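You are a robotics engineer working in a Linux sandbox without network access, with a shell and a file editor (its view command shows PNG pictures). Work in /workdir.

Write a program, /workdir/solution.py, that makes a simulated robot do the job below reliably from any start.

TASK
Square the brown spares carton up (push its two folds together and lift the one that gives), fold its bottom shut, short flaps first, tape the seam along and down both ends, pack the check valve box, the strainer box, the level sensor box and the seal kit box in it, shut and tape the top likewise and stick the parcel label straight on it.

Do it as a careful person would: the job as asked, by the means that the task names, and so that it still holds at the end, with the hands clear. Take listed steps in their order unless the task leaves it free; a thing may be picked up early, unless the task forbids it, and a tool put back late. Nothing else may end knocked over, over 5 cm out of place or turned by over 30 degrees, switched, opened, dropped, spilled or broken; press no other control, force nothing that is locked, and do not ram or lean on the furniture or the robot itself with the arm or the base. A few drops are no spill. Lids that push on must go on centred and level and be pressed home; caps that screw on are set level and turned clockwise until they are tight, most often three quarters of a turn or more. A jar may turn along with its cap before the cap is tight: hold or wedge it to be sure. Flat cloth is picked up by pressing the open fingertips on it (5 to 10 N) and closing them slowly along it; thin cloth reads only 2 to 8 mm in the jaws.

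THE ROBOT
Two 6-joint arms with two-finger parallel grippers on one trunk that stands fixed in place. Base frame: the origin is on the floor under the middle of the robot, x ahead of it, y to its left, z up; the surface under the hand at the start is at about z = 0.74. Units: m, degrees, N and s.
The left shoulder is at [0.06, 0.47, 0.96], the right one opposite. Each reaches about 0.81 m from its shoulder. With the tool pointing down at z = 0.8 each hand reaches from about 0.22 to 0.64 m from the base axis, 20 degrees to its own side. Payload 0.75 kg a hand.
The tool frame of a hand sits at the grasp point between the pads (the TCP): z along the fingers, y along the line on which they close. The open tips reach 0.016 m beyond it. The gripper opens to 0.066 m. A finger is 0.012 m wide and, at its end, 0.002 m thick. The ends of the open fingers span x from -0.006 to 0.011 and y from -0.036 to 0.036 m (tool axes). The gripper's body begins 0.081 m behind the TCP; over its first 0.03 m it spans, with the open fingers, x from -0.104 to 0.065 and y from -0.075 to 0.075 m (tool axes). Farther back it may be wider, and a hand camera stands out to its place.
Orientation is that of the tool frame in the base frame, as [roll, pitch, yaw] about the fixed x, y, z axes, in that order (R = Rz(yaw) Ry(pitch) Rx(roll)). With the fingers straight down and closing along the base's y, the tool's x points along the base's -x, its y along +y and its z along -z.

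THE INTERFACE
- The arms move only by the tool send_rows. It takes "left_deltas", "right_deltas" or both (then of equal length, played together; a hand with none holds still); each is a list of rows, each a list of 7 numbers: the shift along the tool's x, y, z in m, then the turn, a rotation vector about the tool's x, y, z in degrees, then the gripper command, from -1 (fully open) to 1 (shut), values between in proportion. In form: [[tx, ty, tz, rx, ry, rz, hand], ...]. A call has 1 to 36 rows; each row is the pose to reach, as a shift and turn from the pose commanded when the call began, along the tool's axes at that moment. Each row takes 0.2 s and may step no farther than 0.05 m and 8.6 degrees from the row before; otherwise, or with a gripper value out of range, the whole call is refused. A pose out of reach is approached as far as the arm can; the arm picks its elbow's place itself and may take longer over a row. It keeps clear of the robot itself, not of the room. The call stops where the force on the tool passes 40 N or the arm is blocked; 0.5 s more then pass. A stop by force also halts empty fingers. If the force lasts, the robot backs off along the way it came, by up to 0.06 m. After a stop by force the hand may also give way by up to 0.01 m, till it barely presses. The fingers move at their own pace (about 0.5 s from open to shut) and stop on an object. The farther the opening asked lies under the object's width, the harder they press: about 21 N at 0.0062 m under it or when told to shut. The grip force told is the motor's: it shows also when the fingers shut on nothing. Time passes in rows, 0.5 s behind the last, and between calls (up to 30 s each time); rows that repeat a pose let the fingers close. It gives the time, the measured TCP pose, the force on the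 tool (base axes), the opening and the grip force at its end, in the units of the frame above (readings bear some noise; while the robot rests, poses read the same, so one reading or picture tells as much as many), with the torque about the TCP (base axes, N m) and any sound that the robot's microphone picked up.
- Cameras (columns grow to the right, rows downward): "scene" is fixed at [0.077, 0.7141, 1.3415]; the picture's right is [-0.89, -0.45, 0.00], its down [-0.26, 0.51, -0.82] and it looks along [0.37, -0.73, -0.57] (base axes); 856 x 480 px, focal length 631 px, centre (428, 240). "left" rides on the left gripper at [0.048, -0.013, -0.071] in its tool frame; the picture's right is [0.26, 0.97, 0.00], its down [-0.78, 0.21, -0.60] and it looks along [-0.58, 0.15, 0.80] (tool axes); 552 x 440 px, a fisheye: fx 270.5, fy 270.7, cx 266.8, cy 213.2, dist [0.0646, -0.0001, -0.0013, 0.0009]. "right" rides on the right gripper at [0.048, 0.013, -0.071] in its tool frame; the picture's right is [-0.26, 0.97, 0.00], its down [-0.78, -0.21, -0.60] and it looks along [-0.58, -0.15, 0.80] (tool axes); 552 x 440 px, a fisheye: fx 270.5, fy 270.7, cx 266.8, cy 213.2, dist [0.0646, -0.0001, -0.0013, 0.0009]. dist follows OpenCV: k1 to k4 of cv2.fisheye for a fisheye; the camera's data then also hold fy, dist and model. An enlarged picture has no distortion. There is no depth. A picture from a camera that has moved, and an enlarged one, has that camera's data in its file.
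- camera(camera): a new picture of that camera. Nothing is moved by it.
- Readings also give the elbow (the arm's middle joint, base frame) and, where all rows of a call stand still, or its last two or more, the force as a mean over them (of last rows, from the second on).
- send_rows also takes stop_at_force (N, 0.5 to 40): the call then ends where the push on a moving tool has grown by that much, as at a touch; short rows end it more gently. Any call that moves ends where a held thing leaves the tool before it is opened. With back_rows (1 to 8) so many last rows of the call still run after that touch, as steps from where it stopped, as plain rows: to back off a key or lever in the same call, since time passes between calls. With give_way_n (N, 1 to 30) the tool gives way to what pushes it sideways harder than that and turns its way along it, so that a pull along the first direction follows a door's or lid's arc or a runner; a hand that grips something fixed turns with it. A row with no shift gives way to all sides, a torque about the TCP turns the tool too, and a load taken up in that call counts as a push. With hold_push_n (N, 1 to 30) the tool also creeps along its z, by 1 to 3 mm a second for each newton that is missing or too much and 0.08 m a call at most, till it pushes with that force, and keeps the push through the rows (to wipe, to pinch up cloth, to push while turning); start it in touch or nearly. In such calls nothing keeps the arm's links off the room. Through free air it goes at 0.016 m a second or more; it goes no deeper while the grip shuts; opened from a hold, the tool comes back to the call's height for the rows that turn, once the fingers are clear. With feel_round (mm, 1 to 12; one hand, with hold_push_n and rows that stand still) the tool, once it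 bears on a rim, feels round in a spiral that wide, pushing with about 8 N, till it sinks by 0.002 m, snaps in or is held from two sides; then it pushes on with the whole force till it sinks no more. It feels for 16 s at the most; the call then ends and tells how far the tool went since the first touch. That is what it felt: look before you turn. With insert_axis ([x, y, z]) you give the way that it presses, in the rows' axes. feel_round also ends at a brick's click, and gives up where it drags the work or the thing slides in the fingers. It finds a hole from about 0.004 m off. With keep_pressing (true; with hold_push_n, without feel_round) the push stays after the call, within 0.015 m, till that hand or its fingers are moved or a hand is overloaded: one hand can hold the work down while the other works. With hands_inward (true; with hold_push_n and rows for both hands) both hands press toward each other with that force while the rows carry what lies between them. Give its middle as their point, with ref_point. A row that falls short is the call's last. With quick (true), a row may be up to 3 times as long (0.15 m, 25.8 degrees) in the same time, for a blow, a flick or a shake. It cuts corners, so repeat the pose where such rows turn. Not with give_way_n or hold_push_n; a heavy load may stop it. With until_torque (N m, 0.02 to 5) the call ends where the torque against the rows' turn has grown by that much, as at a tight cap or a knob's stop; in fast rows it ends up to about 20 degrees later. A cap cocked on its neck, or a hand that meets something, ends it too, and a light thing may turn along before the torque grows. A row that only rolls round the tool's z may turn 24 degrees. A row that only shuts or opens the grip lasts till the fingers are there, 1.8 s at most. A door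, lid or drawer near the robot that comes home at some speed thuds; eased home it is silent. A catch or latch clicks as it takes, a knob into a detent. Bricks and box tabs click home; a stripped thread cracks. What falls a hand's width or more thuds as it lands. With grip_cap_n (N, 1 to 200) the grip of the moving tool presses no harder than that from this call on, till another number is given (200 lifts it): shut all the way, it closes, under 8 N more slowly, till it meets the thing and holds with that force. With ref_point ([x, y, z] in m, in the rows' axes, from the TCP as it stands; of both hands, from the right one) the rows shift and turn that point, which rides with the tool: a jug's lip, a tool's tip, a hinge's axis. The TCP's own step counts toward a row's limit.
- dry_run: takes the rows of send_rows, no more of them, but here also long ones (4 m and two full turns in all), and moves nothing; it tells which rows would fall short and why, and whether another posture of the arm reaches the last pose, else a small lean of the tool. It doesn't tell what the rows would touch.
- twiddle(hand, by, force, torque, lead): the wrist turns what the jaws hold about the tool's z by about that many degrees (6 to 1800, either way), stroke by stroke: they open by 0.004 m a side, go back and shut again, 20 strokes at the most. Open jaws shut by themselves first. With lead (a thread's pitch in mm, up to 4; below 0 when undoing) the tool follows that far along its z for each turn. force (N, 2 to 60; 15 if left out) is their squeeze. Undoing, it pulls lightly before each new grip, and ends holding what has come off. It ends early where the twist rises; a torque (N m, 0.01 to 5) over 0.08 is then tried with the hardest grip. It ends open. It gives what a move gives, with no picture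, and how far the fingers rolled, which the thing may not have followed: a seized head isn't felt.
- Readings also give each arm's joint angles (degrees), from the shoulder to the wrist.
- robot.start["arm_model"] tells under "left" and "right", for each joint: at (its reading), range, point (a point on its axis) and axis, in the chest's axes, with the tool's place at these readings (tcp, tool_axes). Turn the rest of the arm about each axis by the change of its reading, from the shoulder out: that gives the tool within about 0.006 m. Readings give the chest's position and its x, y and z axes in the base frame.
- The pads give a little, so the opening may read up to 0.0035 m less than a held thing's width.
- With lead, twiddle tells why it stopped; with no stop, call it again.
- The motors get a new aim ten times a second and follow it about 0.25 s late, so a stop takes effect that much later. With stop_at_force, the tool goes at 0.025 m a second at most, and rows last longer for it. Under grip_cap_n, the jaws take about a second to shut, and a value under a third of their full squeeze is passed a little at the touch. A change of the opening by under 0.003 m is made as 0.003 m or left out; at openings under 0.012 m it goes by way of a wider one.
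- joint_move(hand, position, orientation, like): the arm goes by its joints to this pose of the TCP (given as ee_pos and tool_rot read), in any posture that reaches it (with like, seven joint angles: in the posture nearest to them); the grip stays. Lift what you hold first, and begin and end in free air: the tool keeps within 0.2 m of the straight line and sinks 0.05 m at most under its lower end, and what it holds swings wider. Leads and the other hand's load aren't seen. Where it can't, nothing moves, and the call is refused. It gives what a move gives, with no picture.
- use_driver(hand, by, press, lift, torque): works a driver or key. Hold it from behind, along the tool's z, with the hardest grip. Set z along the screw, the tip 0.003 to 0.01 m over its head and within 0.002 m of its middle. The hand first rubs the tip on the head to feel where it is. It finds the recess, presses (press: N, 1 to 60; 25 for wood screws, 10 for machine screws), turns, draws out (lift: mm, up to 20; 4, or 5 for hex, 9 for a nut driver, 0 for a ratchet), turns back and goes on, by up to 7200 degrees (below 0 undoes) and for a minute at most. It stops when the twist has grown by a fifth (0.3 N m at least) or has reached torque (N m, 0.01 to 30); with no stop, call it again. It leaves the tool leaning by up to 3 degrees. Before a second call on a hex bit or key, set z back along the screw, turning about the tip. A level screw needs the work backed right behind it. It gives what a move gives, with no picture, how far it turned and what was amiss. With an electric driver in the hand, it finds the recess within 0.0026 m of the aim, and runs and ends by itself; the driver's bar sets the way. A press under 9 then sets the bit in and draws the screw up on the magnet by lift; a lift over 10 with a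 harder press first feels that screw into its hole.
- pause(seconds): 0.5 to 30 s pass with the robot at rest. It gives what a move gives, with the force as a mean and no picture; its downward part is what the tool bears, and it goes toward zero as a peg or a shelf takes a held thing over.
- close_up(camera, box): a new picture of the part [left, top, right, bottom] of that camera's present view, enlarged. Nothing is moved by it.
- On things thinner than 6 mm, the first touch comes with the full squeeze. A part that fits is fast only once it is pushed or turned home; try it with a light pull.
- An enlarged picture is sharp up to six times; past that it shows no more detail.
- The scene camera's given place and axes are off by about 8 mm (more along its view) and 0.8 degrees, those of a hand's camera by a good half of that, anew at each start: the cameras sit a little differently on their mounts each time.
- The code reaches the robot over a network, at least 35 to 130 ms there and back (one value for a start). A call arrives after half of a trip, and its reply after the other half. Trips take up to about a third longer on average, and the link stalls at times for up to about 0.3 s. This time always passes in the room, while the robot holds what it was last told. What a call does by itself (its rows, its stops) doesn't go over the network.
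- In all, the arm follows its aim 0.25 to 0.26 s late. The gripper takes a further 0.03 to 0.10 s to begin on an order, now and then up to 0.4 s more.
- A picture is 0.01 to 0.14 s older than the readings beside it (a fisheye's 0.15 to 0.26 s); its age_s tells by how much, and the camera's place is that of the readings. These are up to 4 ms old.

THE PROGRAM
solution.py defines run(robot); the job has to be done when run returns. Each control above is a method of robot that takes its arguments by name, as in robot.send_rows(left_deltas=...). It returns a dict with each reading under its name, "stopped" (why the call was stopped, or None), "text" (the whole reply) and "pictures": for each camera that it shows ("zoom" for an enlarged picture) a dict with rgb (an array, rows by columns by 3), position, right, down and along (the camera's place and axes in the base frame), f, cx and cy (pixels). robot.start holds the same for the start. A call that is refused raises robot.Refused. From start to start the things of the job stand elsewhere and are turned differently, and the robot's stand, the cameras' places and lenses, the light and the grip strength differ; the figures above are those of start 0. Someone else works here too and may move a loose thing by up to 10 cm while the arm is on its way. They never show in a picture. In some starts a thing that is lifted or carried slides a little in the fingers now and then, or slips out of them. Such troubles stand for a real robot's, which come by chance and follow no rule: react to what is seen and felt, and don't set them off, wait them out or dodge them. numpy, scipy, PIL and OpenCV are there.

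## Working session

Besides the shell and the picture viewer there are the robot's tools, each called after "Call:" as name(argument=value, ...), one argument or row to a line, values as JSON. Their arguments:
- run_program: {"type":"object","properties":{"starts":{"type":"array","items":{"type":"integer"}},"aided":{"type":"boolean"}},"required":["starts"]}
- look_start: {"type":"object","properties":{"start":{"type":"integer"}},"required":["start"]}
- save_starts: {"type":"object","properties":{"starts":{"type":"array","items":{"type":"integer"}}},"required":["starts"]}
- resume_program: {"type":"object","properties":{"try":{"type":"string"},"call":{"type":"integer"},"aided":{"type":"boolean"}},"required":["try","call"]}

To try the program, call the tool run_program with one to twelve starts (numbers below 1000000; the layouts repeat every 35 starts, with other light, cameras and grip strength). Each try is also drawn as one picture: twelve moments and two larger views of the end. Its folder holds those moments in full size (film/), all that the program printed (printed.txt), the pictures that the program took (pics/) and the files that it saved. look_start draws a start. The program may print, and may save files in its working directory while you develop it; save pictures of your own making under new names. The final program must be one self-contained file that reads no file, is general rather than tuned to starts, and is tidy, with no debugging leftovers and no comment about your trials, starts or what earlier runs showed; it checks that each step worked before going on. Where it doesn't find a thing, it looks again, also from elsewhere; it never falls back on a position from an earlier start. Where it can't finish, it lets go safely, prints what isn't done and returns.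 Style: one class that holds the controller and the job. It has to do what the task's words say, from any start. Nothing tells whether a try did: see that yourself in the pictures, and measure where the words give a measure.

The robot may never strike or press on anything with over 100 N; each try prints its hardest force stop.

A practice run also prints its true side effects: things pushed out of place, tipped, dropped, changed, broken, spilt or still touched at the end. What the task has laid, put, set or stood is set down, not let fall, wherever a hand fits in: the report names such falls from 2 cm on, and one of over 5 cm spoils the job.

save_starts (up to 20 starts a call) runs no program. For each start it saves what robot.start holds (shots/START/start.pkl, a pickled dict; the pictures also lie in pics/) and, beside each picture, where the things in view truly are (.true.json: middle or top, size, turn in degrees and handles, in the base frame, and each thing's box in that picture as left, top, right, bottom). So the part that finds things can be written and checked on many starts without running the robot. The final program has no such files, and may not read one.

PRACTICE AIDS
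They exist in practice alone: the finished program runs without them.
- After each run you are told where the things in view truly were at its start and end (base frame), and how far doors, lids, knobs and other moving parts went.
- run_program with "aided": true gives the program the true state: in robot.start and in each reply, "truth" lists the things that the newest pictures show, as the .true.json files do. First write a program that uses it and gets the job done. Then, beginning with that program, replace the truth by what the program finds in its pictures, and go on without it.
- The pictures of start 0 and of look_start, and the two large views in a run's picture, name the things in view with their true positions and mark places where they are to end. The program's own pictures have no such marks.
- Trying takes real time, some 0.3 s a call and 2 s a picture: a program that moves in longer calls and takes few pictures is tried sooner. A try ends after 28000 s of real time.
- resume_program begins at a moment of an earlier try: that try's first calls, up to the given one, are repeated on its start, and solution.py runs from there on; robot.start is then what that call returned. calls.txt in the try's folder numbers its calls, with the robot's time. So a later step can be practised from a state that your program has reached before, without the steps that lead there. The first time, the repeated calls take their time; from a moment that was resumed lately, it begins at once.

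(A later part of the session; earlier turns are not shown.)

```bash
cd /workdir && cat src/00_geom.py
```

```text
"""Erects, tapes, packs and labels a carton with two soft arms."""
from contextlib import suppress
from functools import lru_cache, partial

import cv2
import numpy as np
from scipy.ndimage import gaussian_filter1d
from scipy.spatial.distance import cdist
from scipy.spatial.transform import Rotation

TABLE = 0.74
PLATE = 0.84
UP = np.array([0.0, 0.0, 1.0])
SIDE = {"left": 1, "right": -1}
SHOULDER = {hand: np.array([0.06, 0.47 * s, 0.96]) for hand, s in SIDE.items()}
OWN_END = {"left": 0, "right": 180}
OTHER = {"left": "right", "right": "left"}
LOW = np.array([-125.0, -104, 2, -175, -105, -175])
HIGH = np.array([135.0, 70, 153, 175, 126, 175])
GIVE = np.array([0.6, 0.21, 0.25, 0.6, 0.5, 0.6])
JAW = 0.066
TIP = 0.016

# What calibration finds for an arm, and how far off that may be: joint offsets (degrees), the joints' flex
# under weight (degrees per N m), and the camera's shift (mm) and turn (degrees) on its mount.
ERRORS = np.array([0, 0, 0, 0, 0, 0, 0, 0.03, 0, 0.1, 0.2, 0, 0, 0, 0, 0, 0, 0])
LEEWAY = np.array([1.2, 0.8, 0.8, 2.5, 2, 2.5, 0.01, 0.08, 0.1, 0.3, 0.4, 0.1, 3, 3, 5, 0.5, 0.5, 0.5])

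# The carton. Its frame lies on the table under its middle, x along the seam toward the left hand.
LONG, WIDE, WALL, FLAP = 0.22, 0.15, 0.096, 0.075
END = 0.113
SHUT = {"bottom": 0.174, "top": 0.1}

# The tape gun as it lies: x along the handle toward the roller, z up.
ROLLER, ROLLER_RADIUS = np.array([0.1415, -0.0505, 0]), 0.012
GUN_HEIGHT, GUN_MASS = 0.029, 0.45
GUN_OUTLINE = np.array([(x, y, z) for z in (-0.027, 0.025) for x, y in (
    (-0.154, -0.017), (-0.016, 0.01), (0, 0.047), (0.037, 0.063), (0.09, 0.03), (0.154, -0.05), (0.135, -0.063))])

# The boxes in packing order, and where each goes in the carton.
BOXES = {"check valve": (0.07, 0.045, 0.035), "strainer": (0.06, 0.04, 0.04),
         "level sensor": (0.08, 0.04, 0.03), "seal kit": (0.055, 0.045, 0.028)}
SLOTS = {"check valve": (0.007, -0.029), "strainer": (0.015, 0.031),
         "level sensor": (-0.061, 0.032), "seal kit": (-0.066, -0.03)}
LABEL, LABEL_HEIGHT, LABEL_SPOT = (0.076, 0.114), 0.075, (0.004, -0.024)
TRIES = 6


class Trouble(Exception):
    """A step could not be done."""


# ---------------------------------------------------------------- geometry

def vec(*values):
    return np.array(values, float)


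def unit(v):
    v = np.asarray(v, float)
    return v / np.linalg.norm(v, axis=-1, keepdims=True)


def sin(degrees):
    return np.sin(np.radians(degrees))


def cos(degrees):
    return np.cos(np.radians(degrees))


def heading(v):
    return np.degrees(np.arctan2(v[1], v[0]))


def wrap(degrees, period=360):
    return (degrees + period / 2) % period - period / 2


def rx(degrees):
    c, s = cos(degrees), sin(degrees)
    return np.array([[1, 0, 0], [0, c, -s], [0, s, c]])


def ry(degrees):
    c, s = cos(degrees), sin(degrees)
    return np.array([[c, 0, s], [0, 1, 0], [-s, 0, c]])


def rz(degrees):
    c, s = cos(degrees), sin(degrees)
    return np.array([[c, -s, 0], [s, c, 0], [0, 0, 1]])


def turn(rotvec):
    return cv2.Rodrigues(np.radians(np.asarray(rotvec, float)))[0]


def turn_of(matrix):
    return Rotation.from_matrix(matrix[:3, :3]).as_rotvec(degrees=True)


def pose(position=(0, 0, 0), matrix=None):
    frame = np.eye(4)
    frame[:3, 3] = position
    if matrix is not None:
        frame[:3, :3] = matrix
    return frame


def inv(frame):
    return pose(-frame[:3, :3].T @ frame[:3, 3], frame[:3, :3].T)


def carry(frame, points):
    return np.asarray(points, float) @ frame[:3, :3].T + frame[:3, 3]


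def shifted(frame, by):
    return pose(frame[:3, 3] + np.asarray(by, float), frame[:3, :3])


def blend(a, b, share):
    return pose(a[:3, 3] + (b[:3, 3] - a[:3, 3]) * share,
                a[:3, :3] @ turn(turn_of(inv(a) @ b) * share))


def aim(z, x=None, y=None):
    """Axes with the given z, and with x or y as near to the given one as can be."""
    z = unit(z)
    x = unit(np.cross(y, z)) if x is None else unit(x - z * (np.asarray(x) @ z))
    return np.column_stack([x, np.cross(z, x), z])


def tool_at(place, matrix, point=(0, 0, 0)):
    """The tool pose that brings a point of the tool to a place."""
    return pose(np.asarray(place, float) - matrix @ np.asarray(point, float), matrix)


def on_table(x, y, yaw, height=0.0):
    return pose((x, y, TABLE + height), rz(yaw))


def yaw_of(frame):
    return heading(frame[:3, 0])


def place_of(frame):
    return *frame[:2, 3], yaw_of(frame)


def apart(a, b):
    """How far a thing's rim has moved between two of its frames."""
    return np.linalg.norm(a[:2, 3] - b[:2, 3]) + abs(wrap(yaw_of(a) - yaw_of(b))) / 1000


def block(frame, low, high):
    """An obstacle that spans from low to high in a frame."""
    low, high = np.asarray(low, float), np.asarray(high, float)
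    return inv(frame @ pose((low + high) / 2)), (high - low) / 2


def distances(blocks, points):
    """How far each point lies outside each block (below 0: inside)."""
    frames, halves = np.array([b[0] for b in blocks]), np.array([b[1] for b in blocks])
    out = np.abs(points @ frames[:, :3, :3].transpose(0, 2, 1) + frames[:, None, :3, 3]) - halves[:, None]
    return np.linalg.norm(np.maximum(out, 0), axis=2) + np.minimum(out.max(2), 0)


def outline(first, last, half, z=0.02):
    """Points round a rectangle that runs from first to last along x."""
    xs, ys = [np.linspace(a, b, 2 + int((b - a) / 0.025)) for a, b in ((first, last), (-half, half))]
    return np.array([(x, y, z) for x in xs for y in (-half, half)] + [(x, y, z) for x in (first, last) for y in ys])


def leaning(tilt, toward, camera="across"):
    """Tool axes that point down and lean back toward a heading, with the hand's camera across, under or over."""
    back = vec(cos(toward), sin(toward), 0)
    front = {"across": np.cross(UP, back), "under": back - UP, "over": UP - back}[camera]
    return aim(-back * sin(tilt) - UP * cos(tilt), front)


def spread(ways, step, twist):
    """Closely spaced poses along ways of equal length, the same number for each."""
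    poses = [[] for _ in ways]
    for leg in range(len(ways[0]) - 1):
        moves = [inv(way[leg]) @ way[leg + 1] for way in ways]
        count = max(max(np.linalg.norm(m[:3, 3]) / step, np.linalg.norm(turn_of(m)) / twist) for m in moves)
        count = max(1, int(np.ceil(count - 1e-6)))
        for way, some in zip(ways, poses):
            some += [blend(way[leg], way[leg + 1], (i + 1) / count) for i in range(count)]
    return poses


def nudge(values):
    """A small pose from a shift in mm and a turn in degrees."""
    return pose(np.asarray(values[:3]) / 1000, turn(values[3:6]))


ROLLS = (pose(), pose(matrix=rz(180)))
CORNERS = np.array([(x, y, z) for x in (-1, 1) for y in (-1, 1) for z in (-1, 1)])


# -------------------------------------------------------------- kinematics

def links(hand, q):
    """Tool pose, joint axes and joint places at the joint angles q."""
    s = SIDE[hand]
    waist = rz(-s * q[0])
    upper = waist @ ry(q[1])
    fore = upper @ ry(q[2])
    rolled = fore @ rz(-s * q[3])
    bent = rolled @ ry(q[4])
    shoulder = SHOULDER[hand]
    elbow = shoulder + upper @ vec(0.06, 0, 0.3)
    wrist = elbow + 0.3 * fore[:, 2]
    tool = pose(wrist + 0.2 * bent[:, 2], bent @ rz(-s * q[5]))
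    axes = [-s * UP, waist[:, 1], waist[:, 1], -s * fore[:, 2], rolled[:, 1], -s * bent[:, 2]]
    return tool, np.array(axes), np.array([shoulder, shoulder, elbow, wrist, wrist, wrist])


def forward(hand, q):
    return links(hand, q)[0]


def stretch(hand, tool):
    """How far the wrist is from the shoulder."""
    return np.linalg.norm(tool[:3, 3] - 0.2 * tool[:3, 2] - SHOULDER[hand])


def inverse(hand, tool, near=None, margin=3.0):
    """Joint angles for a tool pose (the wrist posture nearest to near), or None."""
    s = SIDE[hand]
    w = tool[:3, 3] - 0.2 * tool[:3, 2] - SHOULDER[hand]
    out, far, upper = np.hypot(w[0], w[1]), np.linalg.norm(w), np.hypot(0.06, 0.3)
    if not 0.1 < far < 0.602:
        return None
    lean = np.degrees(np.arctan2(out, w[2]) - np.arccos((far ** 2 + upper ** 2 - 0.09) / (2 * far * upper)))
    q1, q2 = -s * heading(w), lean - heading((0.3, 0.06))
    q3 = heading((w[2] - upper * cos(lean), out - upper * sin(lean))) % 360 - q2
    m = (rz(-s * q1) @ ry(q2 + q3)).T @ tool[:3, :3]
    q4, q6 = -s * heading(m[:2, 2]), -s * heading((-m[2, 0], m[2, 1]))
    q5 = np.degrees(np.arccos(np.clip(m[2, 2], -1, 1)))
    both = [vec(q1, q2, q3, wrap(q4), q5, wrap(q6)), vec(q1, q2, q3, wrap(q4 + 180), -q5, wrap(q6 + 180))]
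    if near is None:
        q = min(both, key=lambda q: abs(q[3]))
    else:
        q = min(both, key=lambda q: np.abs(q - near)[3:5].sum())
    return q if (q > LOW + margin).all() and (q < HIGH - margin).all() else None


def trace(hand, q, poses):
    """The joint path from q through closely spaced poses, or None."""
    path = [q]
    for tool in poses:
        path.append(inverse(hand, tool, path[-1], 1.5))
        if path[-1] is None or np.abs(path[-1] - path[-2]).max() > 60:
            return None
    return path[1:]


def postures(hand, way):
    """The joint paths along a way, one for each wrist posture that can follow it."""
    q = inverse(hand, way[0], None, -360)
    if q is None:
        return []
    paths = []
    for first in (q, vec(*q[:3], wrap(q[3] + 180), -q[4], wrap(q[5] + 180))):
        path = trace(hand, first, way[:1] + spread([way], 0.03, 10)[0])
        if path and np.abs(path)[:, 4].min() < 12:
            path = trace(hand, first, way[:1] + spread([way], 0.006, 2)[0])
        paths += [np.array(path)] if path else []
    return paths


def strain(path):
    """How near a joint path comes to limits, to a straight elbow or to a straight wrist (0: not near)."""
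    limit = np.minimum(path - LOW, HIGH - path).min()
    return (max(0, 12 - limit) / 6) ** 2 + (max(0, 60 - path[:, 2].min()) / 12) ** 2 + (
        max(0, 20 - np.abs(path[:, 4]).min()) / 10) ** 2


def weight_torques(hand, q, load=None):
    """Torque of the arm's own weight, and of a load (mass, place in the tool), on each joint."""
    tool, axes, places = links(hand, q)
    shoulder, elbow, wrist = places[1:4]
    masses = [(1, 0.80, shoulder + 0.65 * (elbow - shoulder)), (2, 0.32, elbow + 0.35 * (wrist - elbow)),
              (3, 0.41, elbow + 0.85 * (wrist - elbow)), (4, 0.12, carry(tool, (0, 0, -0.15))),
              (5, 0.55, carry(tool, (-0.015, 0, -0.1)))]
    if load is not None:
        masses.append((5, load[0], carry(tool, load[1])))
    torques = np.zeros(6)
    for last, mass, place in masses:
        lever = place - places[:last + 1]
        torques[:last + 1] += 9.81 * mass * (axes[:last + 1, 1] * lever[:, 0] - axes[:last + 1, 0] * lever[:, 1])
    return torques


def push_torques(hand, q, force, point=(0, 0, 0)):
    """The joint torques with which a point of the tool exerts a force."""
    tool, axes, places = links(hand, q)
    return (axes * np.cross(carry(tool, point) - places, force)).sum(1)


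@lru_cache(maxsize=None)
def hand_points(opening=JAW):
    """Outermost points of the gripper in the tool frame."""
    points = []
    for s in (-1, 1):
        points += [(x, s * (opening / 2 + 0.002), 0.016) for x in (-0.006, 0.008)]
        points += [(x, s * (opening / 2 + y), -0.058) for x in (-0.031, 0.028) for y in (0.006, 0.028)]
        points += [(x, s * (opening / 2 + y), -0.02) for x in (-0.018, 0.018) for y in (0.003, 0.014)]
        points += [(x, s * y, z) for x in (-0.025, 0.025) for y, z in ((0.075, -0.078), (0.075, -0.105), (0.045, -0.078))]
        points += [(x, s * 0.025, z) for x in (0.04, 0.072) for z in (-0.066, -0.095)]
        points += [(x, s * 0.022, z) for x in (-0.115, -0.06) for z in (-0.088, -0.135)]
        points += [(x, s * 0.035, z) for x in (-0.035, 0.035) for z in (-0.15, -0.22)]
    return np.array(points)
```

```bash
cd /workdir && cat src/10_vision.py
```

```text
# ----------------------------------------------------------------- pictures

# The span of each colour's tints, taken against those of the table: (lowest, highest).
PALETTE = {
    "table": ((-0.03, -0.05, -0.2), (0.08, 0.04, 0.12)),
    "card": ((0.42, 0.08, -0.25), (0.49, 0.17, 0.2)),
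    "tape": ((0.55, 0.45, -0.25), (0.68, 0.68, 0.12)),
    "blue": ((-0.3, -0.64, -0.25), (-0.1, -0.48, 0.08)),
    "handle": ((-0.3, -0.64, -0.25), (-0.1, -0.48, 0.08)),
    "white": ((0.22, -0.22, 0.14), (0.28, -0.12, 0.4)),
    "dark": ((0.13, -0.3, -0.55), (0.27, -0.12, 0.03)),
    "green": ((-0.03, -0.04, -0.3), (0.08, 0.08, 0.08)),
    "navy": ((0.02, -0.5, -0.35), (0.14, -0.33, 0.1)),
    "cream": ((0.32, 0.08, 0.1), (0.38, 0.18, 0.26)),
    "orange": ((0.58, 0.12, -0.26), (0.78, 0.34, 0.15)),
    "yellow": ((0.33, 0.4, -0.26), (0.42, 0.58, 0.18)),
}
SPANS = np.float32(list(PALETTE.values()))
COLOUR = {name: number for number, name in enumerate(PALETTE)}

# The outline of a fingertip as the hand's camera sees it, from the face of its pad.
FINGER = np.array([(14.8, 12.8, -12), (9.1, 0.4, 16), (-0.8, 0.3, 16), (-12.8, 3.4, -20)]) / 1000


def camera_pose(picture):
    axes = np.column_stack([picture["right"], picture["down"], picture["along"]])
    return pose(picture["position"], Rotation.from_matrix(axes).as_matrix())


def project(view, points):
    local = carry(inv(view["pose"]), points)
    out = np.hypot(local[..., 0], local[..., 1]) + 1e-12
    angle = np.arctan2(out, local[..., 2])
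    scale = angle * np.polyval(view["bend"], angle ** 2) / out
    return local[..., :2] * scale[..., None] * view["focal"] + view["centre"]


def rays(view, pixels):
    flat = (np.asarray(pixels, float) - view["centre"]) / view["focal"]
    angle = out = np.linalg.norm(flat, axis=-1, keepdims=True) + 1e-12
    for _ in range(8):
        angle = out / np.polyval(view["bend"], angle ** 2)
    return np.concatenate([flat * np.sin(angle) / out, np.cos(angle)], -1) @ view["pose"][:3, :3].T


def tints_of(rgb):
    """Red over green, green over blue and brightness of each pixel, all as logarithms."""
    logs = np.log(cv2.GaussianBlur(rgb.astype(np.float32), (0, 0), 0.8) + 6)
    return logs @ np.float32([[1, 0, 0.1], [-1, 1, 0.1], [0, -1, 0.1]])


def tints_at(view, pixels):
    """The tints at rows of pixels; not a number where the picture does not show the room."""
    return cv2.remap(view["shown"], pixels.astype(np.float32), None, cv2.INTER_LINEAR, borderValue=(np.nan,) * 3)


def likeness(tints, colours):
    span = SPANS[colours]
    off = tints - np.clip(tints, span[..., 0, :], span[..., 1, :])
    return np.exp(-(off ** 2).sum(-1) / 0.01)


def colours_along(parts, eye, directions):
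    """The colour of the first part that each ray meets."""
    frames, halves = np.array([part[0] for part in parts]), np.array([part[1] for part in parts])[:, None]
    eyes = np.einsum("mij,mi->mj", frames[:, :3, :3], eye - frames[:, :3, 3])[:, None]
    steps = directions @ frames[:, :3, :3] + 1e-12
    first, last = (-halves - eyes) / steps, (halves - eyes) / steps
    near, far = np.minimum(first, last).max(2), np.maximum(first, last).min(2)
    near[(near > far) | (far < 0)] = np.inf
    return np.array([COLOUR[part[2]] for part in parts])[near.argmin(0)] * np.isfinite(near.min(0))


def between(half, spacing):
    count = round(2 * half / spacing)
    return (np.arange(count) + 0.5) / max(count, 1) * 2 - 1


def rims(parts, spacing):
    """Points on the parts' edges, as the part's number, the place in it (-1 to 1) and the edge's direction."""
    found = [(number, *np.roll((along, a, b), axis), *frame[:3, axis])
             for number, (frame, half, _) in enumerate(parts) for axis in range(3)
             for along in between(half[axis], spacing) for a in (-1, 1) for b in (-1, 1)]
    found = np.array(found)
    return found[:, 0].astype(int), found[:, 1:4], found[:, 4:]


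def points_of(parts, numbers, places):
    frames, halves = np.array([part[0] for part in parts])[numbers], np.array([part[1] for part in parts])[numbers]
    return np.einsum("nij,nj->ni", frames[:, :3, :3], places * halves) + frames[:, :3, 3]


def skin(parts, spacing):
    """Points on the parts' outer faces, with their normals and colours."""
    found = [(number, *np.roll((side, a, b), axis), *frame[:3, axis] * side)
             for number, (frame, half, _) in enumerate(parts) for axis in range(3) for side in (-1, 1)
             for a in between(half[axis - 2], spacing) for b in between(half[axis - 1], spacing)]
    found = np.array(found)
    numbers, normals = found[:, 0].astype(int), found[:, 4:]
    points = points_of(parts, numbers, found[:, 1:4])
    outer = distances([(inv(frame), half) for frame, half, _ in parts], points + 1e-4 * normals).min(0) > 0
    outer, colours = np.flatnonzero(outer & (normals[:, 2] > -0.9)), np.array([COLOUR[part[2]] for part in parts])[numbers]
    cells = np.round(np.column_stack([points / spacing, normals, colours]))
    outer = outer[np.unique(cells[outer], axis=0, return_index=True)[1]]
    return points[outer], normals[outer], colours[outer]


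def crossings(view, points, directions):
    """Where edge points lie in a picture, and the picture's direction across each edge."""
    spots = project(view, points)
    return spots, unit(project(view, points + 0.001 * directions) - spots + 1e-9)[:, ::-1] * (1, -1)


def edges_near(view, spots, across, sides, reach):
    """Looks across each spot for a step between two colours.

    Gives the steps' pixels, which spots were in sight, and at which of them a step was found.
    """
    offsets = np.arange(-reach - 3, reach + 3.1, 0.5)
    line = tints_at(view, spots[:, None] + across[:, None] * offsets[:, None])
    slope = np.linalg.norm(gaussian_filter1d(line, 1.5, axis=1, order=1), axis=2)[:, 6:-6]
    before, after = line[:, :-12], line[:, 12:]
    gate = 1
    for own, other, colour, beyond in ((before, after, *sides.T[..., None]), (after, before, *sides.T[::-1, :, None])):
        gate = gate * np.where(colour > 0, likeness(own, colour), 1 - 0.9 * likeness(own, beyond))
    score = np.nan_to_num(slope * gate) * np.exp(-0.5 * (offsets[6:-6] / reach) ** 2)
    rows, best = np.arange(len(spots)), np.clip(score.argmax(1), 1, score.shape[1] - 2)
    low, peak, high = (np.nan_to_num(slope[rows, best + step]) for step in (-1, 0, 1))
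    offset = offsets[6 + best] + np.clip(0.25 * (high - low) / np.maximum(2 * peak - low - high, 1e-6), -0.7, 0.7)
    return spots + across * offset[:, None], np.isfinite(slope[:, 2 * reach]), score[rows, best] > 0.012


def match_edges(parts, view, reach):
    """Pairs the edges that parts should show with steps in a picture.

    Gives the paired points (part numbers and places), their pixels, the directions across, and the number in sight.
    """
    eye = view["pose"][:3, 3]
    numbers, places, directions = rims(parts, max(0.004, 0.025 * np.linalg.norm(parts[0][0][:3, 3] - eye)))
    spots, across = crossings(view, points_of(parts, numbers, places), directions)
    seen = np.array([colours_along(parts, eye, rays(view, spots + across * off)) for off in (-3.5, -0.1, 0.1, 3.5)])
    shown = (seen[0] == seen[1]) & (seen[2] == seen[3]) & (seen[0] != seen[3])
    shown[shown.argmax()] = True
    pixels, sighted, found = edges_near(view, spots[shown], across[shown], seen[::3, shown].T, reach)
    found &= sighted
    return numbers[shown][found], places[shown][found], pixels[found], across[shown][found], sighted.sum()


def edge_misses(parts, view, match):
    numbers, places, pixels, across, _ = match
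    return ((project(view, points_of(parts, numbers, places)) - pixels) * across).sum(1)


def finger_outline(opening, side):
    return (FINGER + (0, opening / 2, 0)) * (1, side, 1)


def match_fingers(view, reach):
    """Pairs the fingertips' edges with steps in a picture: points in the tool frame, pixels, directions across."""
    points, directions = [], []
    for side in (-1, 1):
        corners = finger_outline(view["opening"], side)[::side]
        for a, b, count in zip(corners, corners[1:], (6, 3, 6)):
            points += list(np.linspace(a, b, count + 2)[1:-1])
            directions += [unit(b - a)] * count
    points, own = np.array(points), {**view, "pose": view["mount"], "shown": view["tints"]}
    spots, across = crossings(own, points, np.array(directions))
    pixels, _, found = edges_near(own, spots, across, np.tile((0, COLOUR["dark"]), (len(points), 1)), reach)
    return points[found], pixels[found], across[found]


def placed(frame, parts):
    return [(frame @ own, half, colour) for own, half, colour in parts]


def cover(faces, frame, views, shifts=((0, 0, 0),)):
    """How well the pictures show each of a thing's colours on its faces (0 to 1), for each shift of its frame."""
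    points, normals, colours = faces
    points, normals = carry(frame, points) + np.asarray(shifts)[:, None], normals @ frame[:3, :3].T
    groups, gain, sighted, most = colours[:, None] == np.unique(colours), 0, 0, 1e-6
    for view in views:
        facing = np.maximum((unit(view["pose"][:3, 3] - points) * normals).sum(2), 0)
        like = likeness(tints_at(view, project(view, points)), colours)
        gain, sighted = gain + np.nan_to_num(like * facing) @ groups, sighted + (np.isfinite(like) * facing) @ groups
        most = np.maximum(most, facing @ groups)
    shares = np.maximum((gain + 0.05 * most) / (sighted + 0.15 * most), 0.02)
    return np.exp(np.average(np.log(shares), 1, most ** 0.4))


def search(parts, height, views, area, yaws, step):
    """The likeliest places (x, y, yaw) of a thing; area holds the points of the table to try."""
    tops = area + UP * (TABLE + height + max(frame[2, 3] + half[2] for frame, half, _ in parts))
    area = area[np.any([likeness(tints_at(view, project(view, tops[None]))[0], 0) < 0.5 for view in views], 0)]
    if not len(area):
        return []
    faces = skin(parts, step * 1.3)
    scores = np.array([cover(faces, on_table(0, 0, yaw, height), views, area) for yaw in yaws])
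    found = []
    for _ in range(3):
        turned, at = np.unravel_index(scores.argmax(), scores.shape)
        found.append((*area[at, :2], yaws[turned]))
        scores[np.ix_(np.abs(wrap(yaws - yaws[turned])) < 40, np.linalg.norm(area - area[at], axis=1) < 3 * step)] = 0
    return found


def grid(low, high, step):
    return np.array([(x, y, 0) for x in np.arange(low[0], high[0], step) for y in np.arange(low[1], high[1], step)])


def solve(misses, change, scale):
    """Makes the misses (pixels) small, heeding those far beyond the scale little, with as small a change as will do.

    Gives the change, the misses that remain and how uncertain each part of the change still is.
    """
    miss, prior = misses(change), 6 * np.eye(len(change))
    slope = np.column_stack([misses(change + 1e-3 * step) - miss for step in np.eye(len(change))]) / 1e-3
    for wider in (4, 2, 1, 1):
        weighted = slope.T / (1 + (miss / (scale * wider)) ** 2)
        change = change - np.linalg.solve(weighted @ slope + prior, weighted @ miss + prior @ change)
        miss = misses(change)
    return change, miss, np.sqrt(np.diag(np.linalg.inv(weighted @ slope + prior) @ prior))


def fit(shape, values, leeway, views, reaches=(12, 6, 3)):
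    """Adjusts the values of shape(*values) till its edges lie on those in the pictures.

    Gives the values, the share of the edges in sight that were met, and how uncertain each value still is.
    """
    first, leeway = np.asarray(values, float), np.asarray(leeway, float)
    change = np.zeros(len(first))

    def misses(change):
        parts = shape(*first + change * leeway)
        return np.concatenate([edge_misses(parts, view, match) for view, match in zip(views, matches)])

    for reach in reaches:
        matches = [match_edges(shape(*first + change * leeway), view, reach) for view in views]
        change, miss, doubt = solve(misses, change, max(1, reach / 5))
    return first + change * leeway, (np.abs(miss) < 2).sum() / (sum(match[-1] for match in matches) + 5), doubt * leeway


# ------------------------------------------------- what the things look like

def part(colour, low, high, frame=pose()):
    """A coloured block between two corners that are given in mm."""
    low, high = np.asarray(low) / 1000, np.asarray(high) / 1000
    return frame @ pose((low + high) / 2), (high - low) / 2, colour


def built(form):
    return form[0](*form[1:])


def flat_shape():
    return [part("card", (-108, -123.5, 0.5), (108, 123.5, 3)), part("card", (-258, -123.5, 9.5), (-42, 123.5, 12.5)),
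            part("card", (-42, -119, 6), (108, 119, 8)), part("card", (-258, -119, 4), (-108, 119, 6.5)),
            part("card", (-42, -48, 1), (111, 48, 7)), part("card", (-261, -48, 6), (-42, 48, 12.5))]


def tube_shape(angle):
    """The carton lying on its front wall, with its ends raised by an angle."""
    wall = partial(part, "card", (-108, -123.5, 0), (108, 123.5, 3))
    end = partial(part, "card", (-1.5, -119, 0), (1.5, 119, 150))
    return [wall(), wall(pose((-WIDE * cos(angle), 0, WIDE * sin(angle)))),
            *(end(pose((x, 0, 0.0015), ry(angle - 90))) for x in (-0.1115, 0.1115))]


def standing_shape(shut, shear, near, far, short):
    """The carton on end, with the long and short flaps at its upper end folded in by these angles."""
    parts = []
    for s, angle in ((1, near), (-1, far)):
        side = pose((s * 0.075 * sin(shear), s * 0.075 * cos(shear), shut - 0.002))
        end = pose((s * 0.1115, 0, shut - 0.005), rz(-shear))
        parts += [part("card", (-111, -1.5, 3 - 1000 * shut), (111, 1.5, 0), side),
                  part("card", (-108, -1.5, 0), (108, 1.5, 75), side @ pose(matrix=rx(s * angle))),
                  part("card", (-1.5, -75, 6 - 1000 * shut), (1.5, 75, 0), end),
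                  part("card", (-1.5, -71, 0), (1.5, 71, 73), end @ pose(matrix=ry(-s * short)))]
    return parts


def standing(side, near=0, far=0, short=0):
    """The form of the carton that stands with this side up."""
    return standing_shape, SHUT[side], 0, near, far, short


def box_shape(name, toppled=False):
    half = np.array(BOXES[name]) * 500
    x, y, z = half
    body, *prints = {"check valve": ["green", ("white", -24, -14.5, 20, 14.5), ("cream", 25, -y, 31, y)],
                     "strainer": ["orange"],
                     "level sensor": ["navy", ("dark", -x, -y, -5, y)],
                     "seal kit": ["yellow", ("white", -26, -20.5, 26, -7), ("orange", -17, 2, 17, 9)]}[name]
    frame = pose((0, 0, y / 1000), rx(90)) if toppled else pose((0, 0, z / 1000))
    return [part(body, -half, half, frame)] + [
        part(colour, (a, b, z), (c, d, z + 0.2), frame) for colour, a, b, c, d in prints]


def disc(colour, radius, low, high, frame):
    return [part(colour, (-radius, -radius * 0.2, low), (radius, radius * 0.2, high), frame @ pose(matrix=rz(angle)))
            for angle in np.arange(0, 180, 22.5)]


def gun_shape():
    hub = pose((0.037, 0.0095, 0))
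    return [part("handle", (-153, -26.5, -16), (-34, -7.5, 16)), *disc("tape", 52.5, -24, 24, hub),
            *disc("blue", 37, 24, 24.5, hub)]


def label_shape():
    return [part("white", (-57, -38, 0), (57, 38, 0.2))]


def feeder_shape():
    """In the frame of the label on it."""
    return label_shape() + [part("dark", (-84, -59, -75), (22, 59, -2.5))]


def leaflet_shape():
    """Its lower part, and the bare table round its foot, which tells it from the wall."""
    board = pose(matrix=ry(-63))
    return [part("white", (0, -210, -1), (90, 210, 0), board), part("table", (-50, -260, -1), (0, 260, 0)),
            part("table", (0, 210, -1), (90, 260, 0), board), part("table", (0, -260, -1), (90, -210, 0), board)]


# For each thing: its shape, the height of its frame over the table and the step of a search for it.
MODELS = {"carton": (flat_shape, 0, 0.025), "leaflet": (leaflet_shape, 0, 0.025),
          "label": (feeder_shape, LABEL_HEIGHT, 0.018), "gun": (gun_shape, GUN_HEIGHT, 0.014),
          **{name: (partial(box_shape, name), 0, 0.009) for name in BOXES}}
FORM_LEEWAY = {tube_shape: (12,), standing_shape: (0.0001, 3, 6, 6, 5)}

# The room that things take, where that is not the block round their shape.
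BULK = {"gun": [(pose(), (-0.016, -0.045, -0.029), (0.09, 0.063, 0.029)),
                (pose(), (-0.154, -0.028, -0.017), (-0.016, -0.006, 0.017)),
                (pose(), (0.09, -0.063, -0.029), (0.154, 0, 0.029))],
        "label": [(pose(), (-0.084, -0.059, -0.075), (0.022, 0.059, 0)), (pose(), (0, -0.038, -0.05), (0.057, 0.038, 0.002))],
        "leaflet": [(pose(matrix=ry(-63)), (0, -0.215, -0.05), (0.3, 0.215, 0.002))]}
```

```bash
cd /workdir && cat src/20_motion.py src/30_look.py
```

```text
# ---------------------------------------- the hands' poses at the carton

CHISEL = {"left": (0, 0, TIP), "right": (0, -JAW / 2, TIP)}


def chisel(hand, x, z, tilt=41):
    """A fingertip at a fold of the lying carton: the left jaws are shut, of the open right ones the lower is used."""
    return tool_at((x, 0, z), leaning(tilt, OWN_END[hand]) @ rz(OWN_END[hand]), CHISEL[hand])


def spindle(hand, out, roll, angle=0.0, toward=0, sense=1):
    """Fingertips on an end wall, for a roll about x: the shut left ones are a pivot, the open right ones turn."""
    if hand == "left":
        return tool_at((out, 0, 0), leaning(55, toward), (0, 0, TIP))
    if roll == 90:
        return tool_at((-out, 0, 0), rx(angle) @ leaning(90, 180) @ rz(180), (0, 0, TIP))
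    return tool_at((-out, 0, 0), rx(sense * angle) @ leaning(90 - 14 * cos(angle), 180, "over"), (0, 0, TIP))


def flap_grip(hand, shut, angle, back=0.0, tilt=60):
    """The jaws astride the end of a long flap that is folded in by an angle: the near flap for the left hand."""
    s = SIDE[hand]
    flap = pose((0, s * 0.073, shut - 0.0025), rx(s * angle))
    return flap @ tool_at((s * 0.088, 0, 0.052), leaning(tilt, OWN_END[hand], "over"), (0, 0, back))


def descent(grip):
    """The way of a hand down to a grip, from where its camera sees the thing."""
    return [grip @ pose((0, 0, -0.09)), shifted(grip, UP * 0.06), grip]


def sweep(hand, tools):
    """Points of the hand in all of these poses, with the left jaws shut and the right ones open."""
    return np.vstack([carry(tool, hand_points(JAW * (hand == "right"))) for tool in tools])


# --------------------------------------------------------------- the robot

class CartonPacker:
    """The controller of both arms, and the job."""

    def __init__(self, robot):
        self.robot = robot
        self.reading = robot.start
        self.heard = []
        self.errors = {hand: ERRORS.copy() for hand in SIDE}
        self.mount = {hand: inv(self.read_pose(hand)) @ camera_pose(robot.start["pictures"][hand]) for hand in SIDE}
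        self.table_tint = {}
        self.load = {hand: None for hand in SIDE}
        self.cargo = {hand: np.zeros((0, 3)) for hand in SIDE}
        self.gap = {hand: JAW for hand in SIDE}
        self.push = {hand: np.zeros(3) for hand in SIDE}
        self.tip = {hand: np.zeros(3) for hand in SIDE}
        self.command = {hand: self.read_pose(hand) for hand in SIDE}
        self.goal = {hand: self.joints(hand) for hand in SIDE}
        self.drag = {hand: np.zeros(6) for hand in SIDE}
        self.trim = {hand: np.zeros(6) for hand in SIDE}
        self.adrift = {hand: True for hand in SIDE}
        self.blocks = {"table": [block(pose(), (0, -2, 0), (2, 2, TABLE))],
                       "stand": [block(pose(), (-1, -0.7, 0), (0.18, 0.7, PLATE))]}
        self.gun_home = None
        self.things, self.forms = {}, {name: model[:1] for name, model in MODELS.items()}
        self.mishaps = {name: [] for name in MODELS}
        self.holding, self.held = dict.fromkeys(SIDE), dict.fromkeys(SIDE)
        self.tries = 0

    # ---- readings

    def call(self, name, **arguments):
        reply = getattr(self.robot, name)(**arguments)
        self.reading = {**self.reading, **reply}
        self.heard += str(reply.get("heard", "")).replace(",", " ").split()
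        return reply

    def read_pose(self, hand):
        axes = Rotation.from_euler("xyz", self.reading[hand + "_tool_rot"], degrees=True)
        return pose(self.reading[hand + "_ee_pos"], axes.as_matrix())

    def read_joints(self, hand):
        return np.delete(np.array(self.reading[hand + "_joint angles"], float), 2)

    def joint_error(self, hand, q):
        return self.errors[hand][:6] + self.errors[hand][6:12] * weight_torques(hand, q, self.load[hand])

    def joints(self, hand):
        """The true joint angles, as far as the calibration knows them."""
        q = self.read_joints(hand)
        return q + self.joint_error(hand, q)

    def where(self, hand):
        return forward(hand, self.joints(hand))

    def aimed(self, hand):
        return forward(hand, self.goal[hand])

    def opening(self, hand):
        return self.reading[hand + "_opening"]

    def lag(self, *hands):
        """How far the tools are held back from their aims, at most."""
        return max(np.linalg.norm((self.where(hand) - self.aimed(hand))[:3, 3]) for hand in hands)

    def hold(self, hand, name, held, points):
        """Notes what a hand holds: held is the tool's pose in the thing's frame, and points are its outline."""
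        self.holding[hand], self.held[hand], self.cargo[hand] = name, held, carry(inv(held), points)
        self.blocks.pop(name, None)

    def unload(self, hand):
        self.holding[hand], self.load[hand], self.tip[hand], self.cargo[hand] = None, None, np.zeros(3), np.zeros((0, 3))

    # ---- motion

    def command_for(self, hand, q, drag, push=(0, 0, 0)):
        """The pose to ask for, so that the joints come to rest at q despite sag, friction and a push."""
        torques = weight_torques(hand, q, self.load[hand])
        sag = vec(0, 0.21, 0.08, 0.6, 0.25, 0) * torques
        friction = vec(0.13, 0.5 + 0.06 * torques[1], 0.25, 0.1, 0.15, 0.15)
        asked = q - self.joint_error(hand, q) - sag + friction * drag + self.trim[hand]
        asked += GIVE * push_torques(hand, q, push, self.tip[hand])
        asked[2] = max(asked[2], 19)
        return forward(hand, asked)

    def anchor(self, hand):
        """Makes the commanded pose known again, in free air."""
        q, self.trim[hand], self.drag[hand] = self.joints(hand), np.zeros(6), np.zeros(6)
        target = self.command_for(hand, q, 0)
        angles = Rotation.from_matrix(target[:3, :3]).as_euler("xyz", degrees=True)
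        try:
            reply = self.call("joint_move", hand=hand, position=target[:3, 3].tolist(), orientation=angles.tolist(),
                              like=np.insert(q, 2, 0).tolist())
        except self.robot.Refused:
            return
        self.command[hand], self.goal[hand], self.adrift[hand] = target, q, bool(reply["stopped"])

    def follow(self, paths, gaps=None, pushes=None, rest=0):
        """Plays joint paths of one or both arms together.

        gaps are the jaws' openings: one value, or a list spread over the path.
        pushes are forces to exert; they build up along the path and then stay.
        """
        moving = max(len(path) for path in paths.values())
        steps = [{} for _ in range(moving + rest)]
        for hand, path in paths.items():
            q, drag = self.goal[hand], self.drag[hand]
            gap = np.atleast_1d((gaps or {}).get(hand, self.gap[hand]))
            push = np.asarray((pushes or {}).get(hand, self.push[hand]), float)
            for i, step in enumerate(steps):
                goal, share = path[min(i, len(path) - 1)], min((i + 1) / moving, 1)
                drag = np.clip(drag + (goal - q) / 0.4, -1, 1)
                force = self.push[hand] + (push - self.push[hand]) * share
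                step[hand] = (self.command_for(hand, goal, drag, force), goal, drag, force,
                              np.interp(share, np.linspace(0, 1, len(gap)), gap))
                q = goal
        stops = 0
        while steps:
            steps = self.bridged(steps)
            stopped = self.send(steps[:36])
            if not stopped:
                steps = steps[36:]
                continue
            stops += 1
            if stops > 1 or "force" not in stopped and "reach" not in stopped:
                raise Trouble(stopped)
            misses = [sum(np.abs(step[hand][1] - self.goal[hand]).sum() for hand in step) for step in steps[:36]]
            steps = steps[int(np.argmin(misses)) + 2 * ("reach" in stopped):]

    def bridged(self, steps):
        """The steps, with more of them wherever one would be too long for a row."""
        hands, out = list(steps[0]), []
        last = {hand: self.command[hand] for hand in hands}
        for step in steps:
            between = spread([[last[hand], step[hand][0]] for hand in hands], 0.045, 8.2)
            out += [{hand: (poses[i], *step[hand][1:]) for hand, poses in zip(hands, between)}
                    for i in range(len(between[0]))]
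            last = {hand: step[hand][0] for hand in hands}
        return out

    def send(self, steps):
        """Sends one call of rows and tells why it stopped, if it did."""
        rows = {}
        for hand in steps[0]:
            moves = [(inv(self.command[hand]) @ step[hand][0], 1 - 2 * step[hand][4] / JAW) for step in steps]
            rows[hand + "_deltas"] = [[*map(float, (*move[:3, 3], *turn_of(move), np.clip(grip, -1, 1)))]
                                      for move, grip in moves]
        reply = self.call("send_rows", **rows)
        stopped = reply["stopped"] or next((key for key in reply if "out of reach" in key), None)
        for hand, step in steps[-1].items():
            self.command[hand], self.goal[hand], self.drag[hand], self.push[hand], self.gap[hand] = step
        for hand in SIDE:
            if stopped and (hand in steps[0] or hand in stopped):
                self.goal[hand], self.adrift[hand], self.push[hand] = self.joints(hand), True, np.zeros(3)
                self.command[hand] = self.read_pose(hand) if reply["stopped"] else self.command_for(
                    hand, self.goal[hand], self.drag[hand])
        return stopped

    def glide(self, left=None, right=None, step=0.02, twist=6.0, rest=1, **options):
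        """Moves the tools along straight lines through the given poses."""
        ways = {hand: way if isinstance(way, list) else [way]
                for hand, way in (("left", left), ("right", right)) if way is not None}
        legs = max(len(way) for way in ways.values())
        ways = {hand: [self.aimed(hand)] + (way + [way[-1]] * legs)[:legs] for hand, way in ways.items()}
        paths = {}
        for hand, poses in zip(ways, spread(list(ways.values()), step, twist)):
            paths[hand] = trace(hand, self.goal[hand], poses)
            if paths[hand] is None:
                raise Trouble(f"the {hand} hand cannot reach {poses[-1][:3, 3].round(3)}")
        self.follow(paths, rest=rest, **options)

    def settle(self, *hands, within=0.002, rounds=3):
        """Trims the command till the tools stand where they are aimed."""
        for _ in range(rounds):
            off = [hand for hand in hands if self.lag(hand) > within]
            if not off:
                break
            for hand in off:
                self.trim[hand] = np.clip(self.trim[hand] + 0.8 * (self.goal[hand] - self.joints(hand)), -1.5, 1.5)
            self.follow({hand: [self.goal[hand]] for hand in off}, rest=1)

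    def jaws(self, left=None, right=None):
        gaps = {hand: gap for hand, gap in (("left", left), ("right", right)) if gap is not None}
        self.follow({hand: [self.goal[hand]] for hand in gaps}, gaps, rest=3)

    # ---- free travel

    def obstacles(self, without=()):
        return [one for name, some in self.blocks.items() if name not in without for one in some]

    def body(self, hand, q, gap=JAW):
        """Points of the hand, of what it holds and of the forearm, and the thickness round each."""
        tool, _, places = links(hand, q)
        points = np.vstack([carry(tool, np.vstack([hand_points(gap), self.cargo[hand]])),
                            np.linspace(places[2], places[3], 7)])
        return points, 0.04 * (np.arange(len(points)) >= len(points) - 7)

    def room(self, hand, q, without=(), gap=JAW):
        """The free space between an arm and each obstacle, the other arm last."""
        points, thick = self.body(hand, q, gap)
        space = (distances(self.obstacles(without), points) - thick).min(1)
        others, thicker = self.body(OTHER[hand], self.goal[OTHER[hand]])
        return np.append(space, (cdist(points, others) - thick[:, None] - thicker).min() - 0.02)

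    def route(self, hand, goal):
        """Joint waypoints to the goal that keep clear of all obstacles."""
        start, lever = self.goal[hand], vec(10, 10, 8, 4, 4, 3) / 1000
        need = np.minimum(0.03, np.minimum(self.room(hand, start), self.room(hand, goal)) - 0.003)
        known = {}

        def free(a, b):
            key = (*a, *b)
            if key not in known:
                shares = np.linspace(0, 1, 3 + int(np.abs(b - a) @ lever / 0.04))[1:]
                shares = shares[np.argsort(np.abs(shares - 0.5))]
                known[key] = all((self.room(hand, a + (b - a) * share) >= need).all() for share in shares)
            return known[key]

        def exits(q):
            tool = forward(hand, q)
            moves = [UP * 0.06, UP * 0.13, UP * 0.22, -tool[:3, 2] * 0.06, UP * 0.07 - tool[:3, 2] * 0.1]
            found = [inverse(hand, shifted(tool, move), q) for move in moves]
            found += [q - vec(0, more, 0, 0, 0, 0) for more in (15, 30, 50)]
            return [q] + [p for p in found if p is not None and abs(p[3] - q[3]) < 60 and p[1] > -70]

        ways = [[start, a, b, goal] for a in exits(start) for b in exits(goal)]
        ways.sort(key=lambda way: (np.abs(np.diff(way, axis=0)) @ lever).sum())
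        chance = np.random.default_rng(0)
        for way in [ways[i] for i in chance.integers(len(ways), size=400)]:
            middle = (way[1] + way[2]) / 2 + chance.normal(size=6) * (20, 15, 20, 15, 25, 15) - (0, 20, 0, 0, 0, 0)
            ways.append(way[:2] + [np.clip(middle, LOW + (10, 35, 45, 10, 10, 10), HIGH - 20)] + way[2:])
        for way in ways:
            legs = [(a, b) for a, b in zip(way, way[1:]) if a is not b]
            if all(free(a, b) for a, b in legs):
                return [b for _, b in legs]
        raise Trouble(f"the {hand} arm finds no free way")

    def travel(self, hand, goal, gap=None):
        """Moves an arm through free air to joint angles."""
        if self.adrift[hand]:
            self.anchor(hand)
        self.trim[hand], path = np.zeros(6), [self.goal[hand]]
        for end in self.route(hand, goal):
            probes = [forward(hand, q) for q in np.linspace(path[-1], end, 13)]
            moves = [inv(a) @ b for a, b in zip(probes, probes[1:])]
            count = 12 * max(max(np.linalg.norm(m[:3, 3]) / 0.035, np.linalg.norm(turn_of(m)) / 7) for m in moves)
            count = int(np.ceil(max(count, np.abs(end - path[-1]).max() / 10, 1)))
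            path += list(np.linspace(path[-1], end, count + 1)[1:])
        self.follow({hand: path[1:]}, None if gap is None else {hand: gap}, {hand: np.zeros(3)}, rest=1)

    def effort(self, hand, path, without, gap=JAW):
        """How awkward a joint path is: near limits, or near things that are not being worked on."""
        blocks, bodies = self.obstacles(without), [self.body(hand, q, gap) for q in path[::-max(3, len(path) // 12)]]
        return strain(path) + max(np.maximum(0.012 + thick - distances(blocks, points), 0).sum()
                                  for points, thick in bodies) / 0.01

    def easiest(self, hand, ways, costs=None, without=("carton",), gap=JAW):
        """The cost and number of the easiest way, and the joint angles to begin it with."""
        costs = costs or [0] * len(ways)
        options = [(self.effort(hand, path, without, gap) + np.abs(path[0] - self.goal[hand]).sum() / 400 + costs[i],
                    i, path[0]) for i, way in enumerate(ways) for path in postures(hand, way)]
        return min(options, key=lambda option: option[0], default=(np.inf, None, None))

    def approach(self, hand, *ways, gap=None, **options):
        """Goes to the start of the easiest way, in a posture that can follow it. Tells which way that is."""
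        _, which, first = self.easiest(hand, ways, gap=self.gap[hand] if gap is None else gap, **options)
        if first is None:
            raise Trouble(f"the {hand} hand cannot work at {ways[0][-1][:3, 3].round(3)}")
        self.travel(hand, first, gap)
        return which

    def line_up(self, name, tool, stations, gaps, styles=({},)):
        """Brings hands to the first station of a move on a thing, each in the style and roll that suit it best.

        tool(hand, *station, **style) gives a pose; the result is that function with the choices made.
        """
        options, chosen = [(style, roll) for style in styles for roll in ROLLS], {}

        def approach():
            for hand, gap in gaps.items():
                ways = [[tool(hand, *station, **style) @ roll for station in stations] for style, roll in options]
                costs = [styles.index(style) / 6 for style, _ in options]
                chosen[hand] = options[self.approach(hand, *ways, gap=gap, costs=costs, without=(name,))]

        self.close_in(name, gaps, approach)
        return lambda hand, *station: tool(hand, *station, **chosen[hand][0]) @ chosen[hand][1]

    def both(self, tool, stations, **options):
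        self.glide(*[[tool(hand, *station) for station in stations] for hand in SIDE], **options)

    def back_off(self, hand, by):
        self.glide(**{hand: shifted(self.aimed(hand), by)}, step=0.012, pushes={hand: np.zeros(3)})

    def withdraw(self, hand):
        """Takes a hand back along its fingers, and then up till it is clear of everything."""
        self.back_off(hand, UP * 0.015 - self.aimed(hand)[:3, 2] * (0 if self.holding[hand] else 0.04))
        for _ in range(6):
            if self.room(hand, self.goal[hand], ("stand",))[:-1].min() < 0.015:
                self.back_off(hand, UP * 0.035 + unit(SHOULDER[hand] - self.aimed(hand)[:3, 3]) * 0.008)

    def park(self, hand):
        self.travel(hand, vec(-5, -25, 95, 0, 90, 0))

    # ---- looking

    def look(self, hand):
        """A picture of a hand's camera, with what is needed to relate it to the room."""
        picture = self.call("camera", camera=hand)["pictures"][hand]
        tints, q = tints_of(picture["rgb"]), self.read_joints(hand)
        if hand not in self.table_tint:
            green = (tints[..., 0] < 0.05) & (tints[..., 1] - tints[..., 0] > 0.25)
            self.table_tint[hand] = np.median(tints[green], axis=0)
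        return self.posed({
            "hand": hand, "q": q, "torques": weight_torques(hand, q, self.load[hand]), "opening": self.opening(hand),
            "other": self.body(OTHER[hand], self.joints(OTHER[hand]))[0], "tints": tints - self.table_tint[hand],
            "focal": vec(picture["f"], picture["fy"]), "centre": vec(picture["cx"], picture["cy"]),
            "bend": [*picture["dist"][::-1], 1]})

    def camera_at(self, view, errors):
        """The camera's pose in the tool frame and in the room."""
        mount = self.mount[view["hand"]] @ nudge(errors[12:])
        return {**view, "mount": mount,
                "pose": forward(view["hand"], view["q"] + errors[:6] + errors[6:12] * view["torques"]) @ mount}

    def posed(self, view):
        """The view as the calibration now places it, with the robot's own fingers and other arm blanked out."""
        view = self.camera_at(view, self.errors[view["hand"]])
        own, hidden = {**view, "pose": view["mount"]}, np.zeros(view["tints"].shape[:2], np.uint8)
        base = hand_points(0).reshape(2, -1, 3)[1, 2:10] + (0, view["opening"] / 2, 0)
        ahead = carry(inv(view["pose"]), view["other"])[:, 2] > 0.02
        shapes = [project(view, view["other"][ahead])] if ahead.any() else []
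        for side in (-1, 1):
            shapes += [project(own, np.vstack([finger_outline(view["opening"], side), base[4:] * (1, side, 1)])),
                       project(own, base * (1, side, 1))]
        for shape in shapes:
            cv2.fillConvexPoly(hidden, cv2.convexHull(shape.astype(np.int32)), 1)
        rows, columns = np.indices(hidden.shape)
        hidden = cv2.dilate(hidden, np.ones((7, 7))) | (np.hypot(columns - view["centre"][0], rows - view["centre"][1]) > 305)
        view["shown"] = np.where(hidden[..., None], np.float32(np.nan), view["tints"])
        return view

    def calibrate(self, views, flat=None):
        """Finds the arms' errors from the fingers in the pictures, and from the flat carton (x, y, yaw) if given."""
        change = np.zeros(2 * len(ERRORS) + 3)
        change[:-3] = np.concatenate([(self.errors[hand] - ERRORS) / LEEWAY for hand in SIDE])

        def unpack(change):
            errors = dict(zip(SIDE, ERRORS + change[:-3].reshape(2, -1) * LEEWAY))
            return errors, flat and on_table(*flat + change[-3:] * (0.05, 0.05, 10))

        for reach in (40, 20, 10, 4, 3) if flat else (25, 10, 4):
            frame = unpack(change)[1]
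            fingers = [match_fingers(view, min(reach, 4) if flat else reach) for view in views]
            matches = [flat and match_edges(placed(frame, flat_shape()), view, reach) for view in views]

            def misses(change):
                errors, frame = unpack(change)
                parts, found = flat and placed(frame, flat_shape()), []
                for view, (points, pixels, across), match in zip(views, fingers, matches):
                    view = self.camera_at(view, errors[view["hand"]])
                    found.append(((project({**view, "pose": view["mount"]}, points) - pixels) * across).sum(1) / 2)
                    found += [edge_misses(parts, view, match)] if flat else []
                return np.concatenate(found)

            change = solve(misses, change, max(1, reach / 5))[0]
            self.errors, frame = unpack(change)
            views[:] = [self.posed(view) for view in views]
        return frame
```

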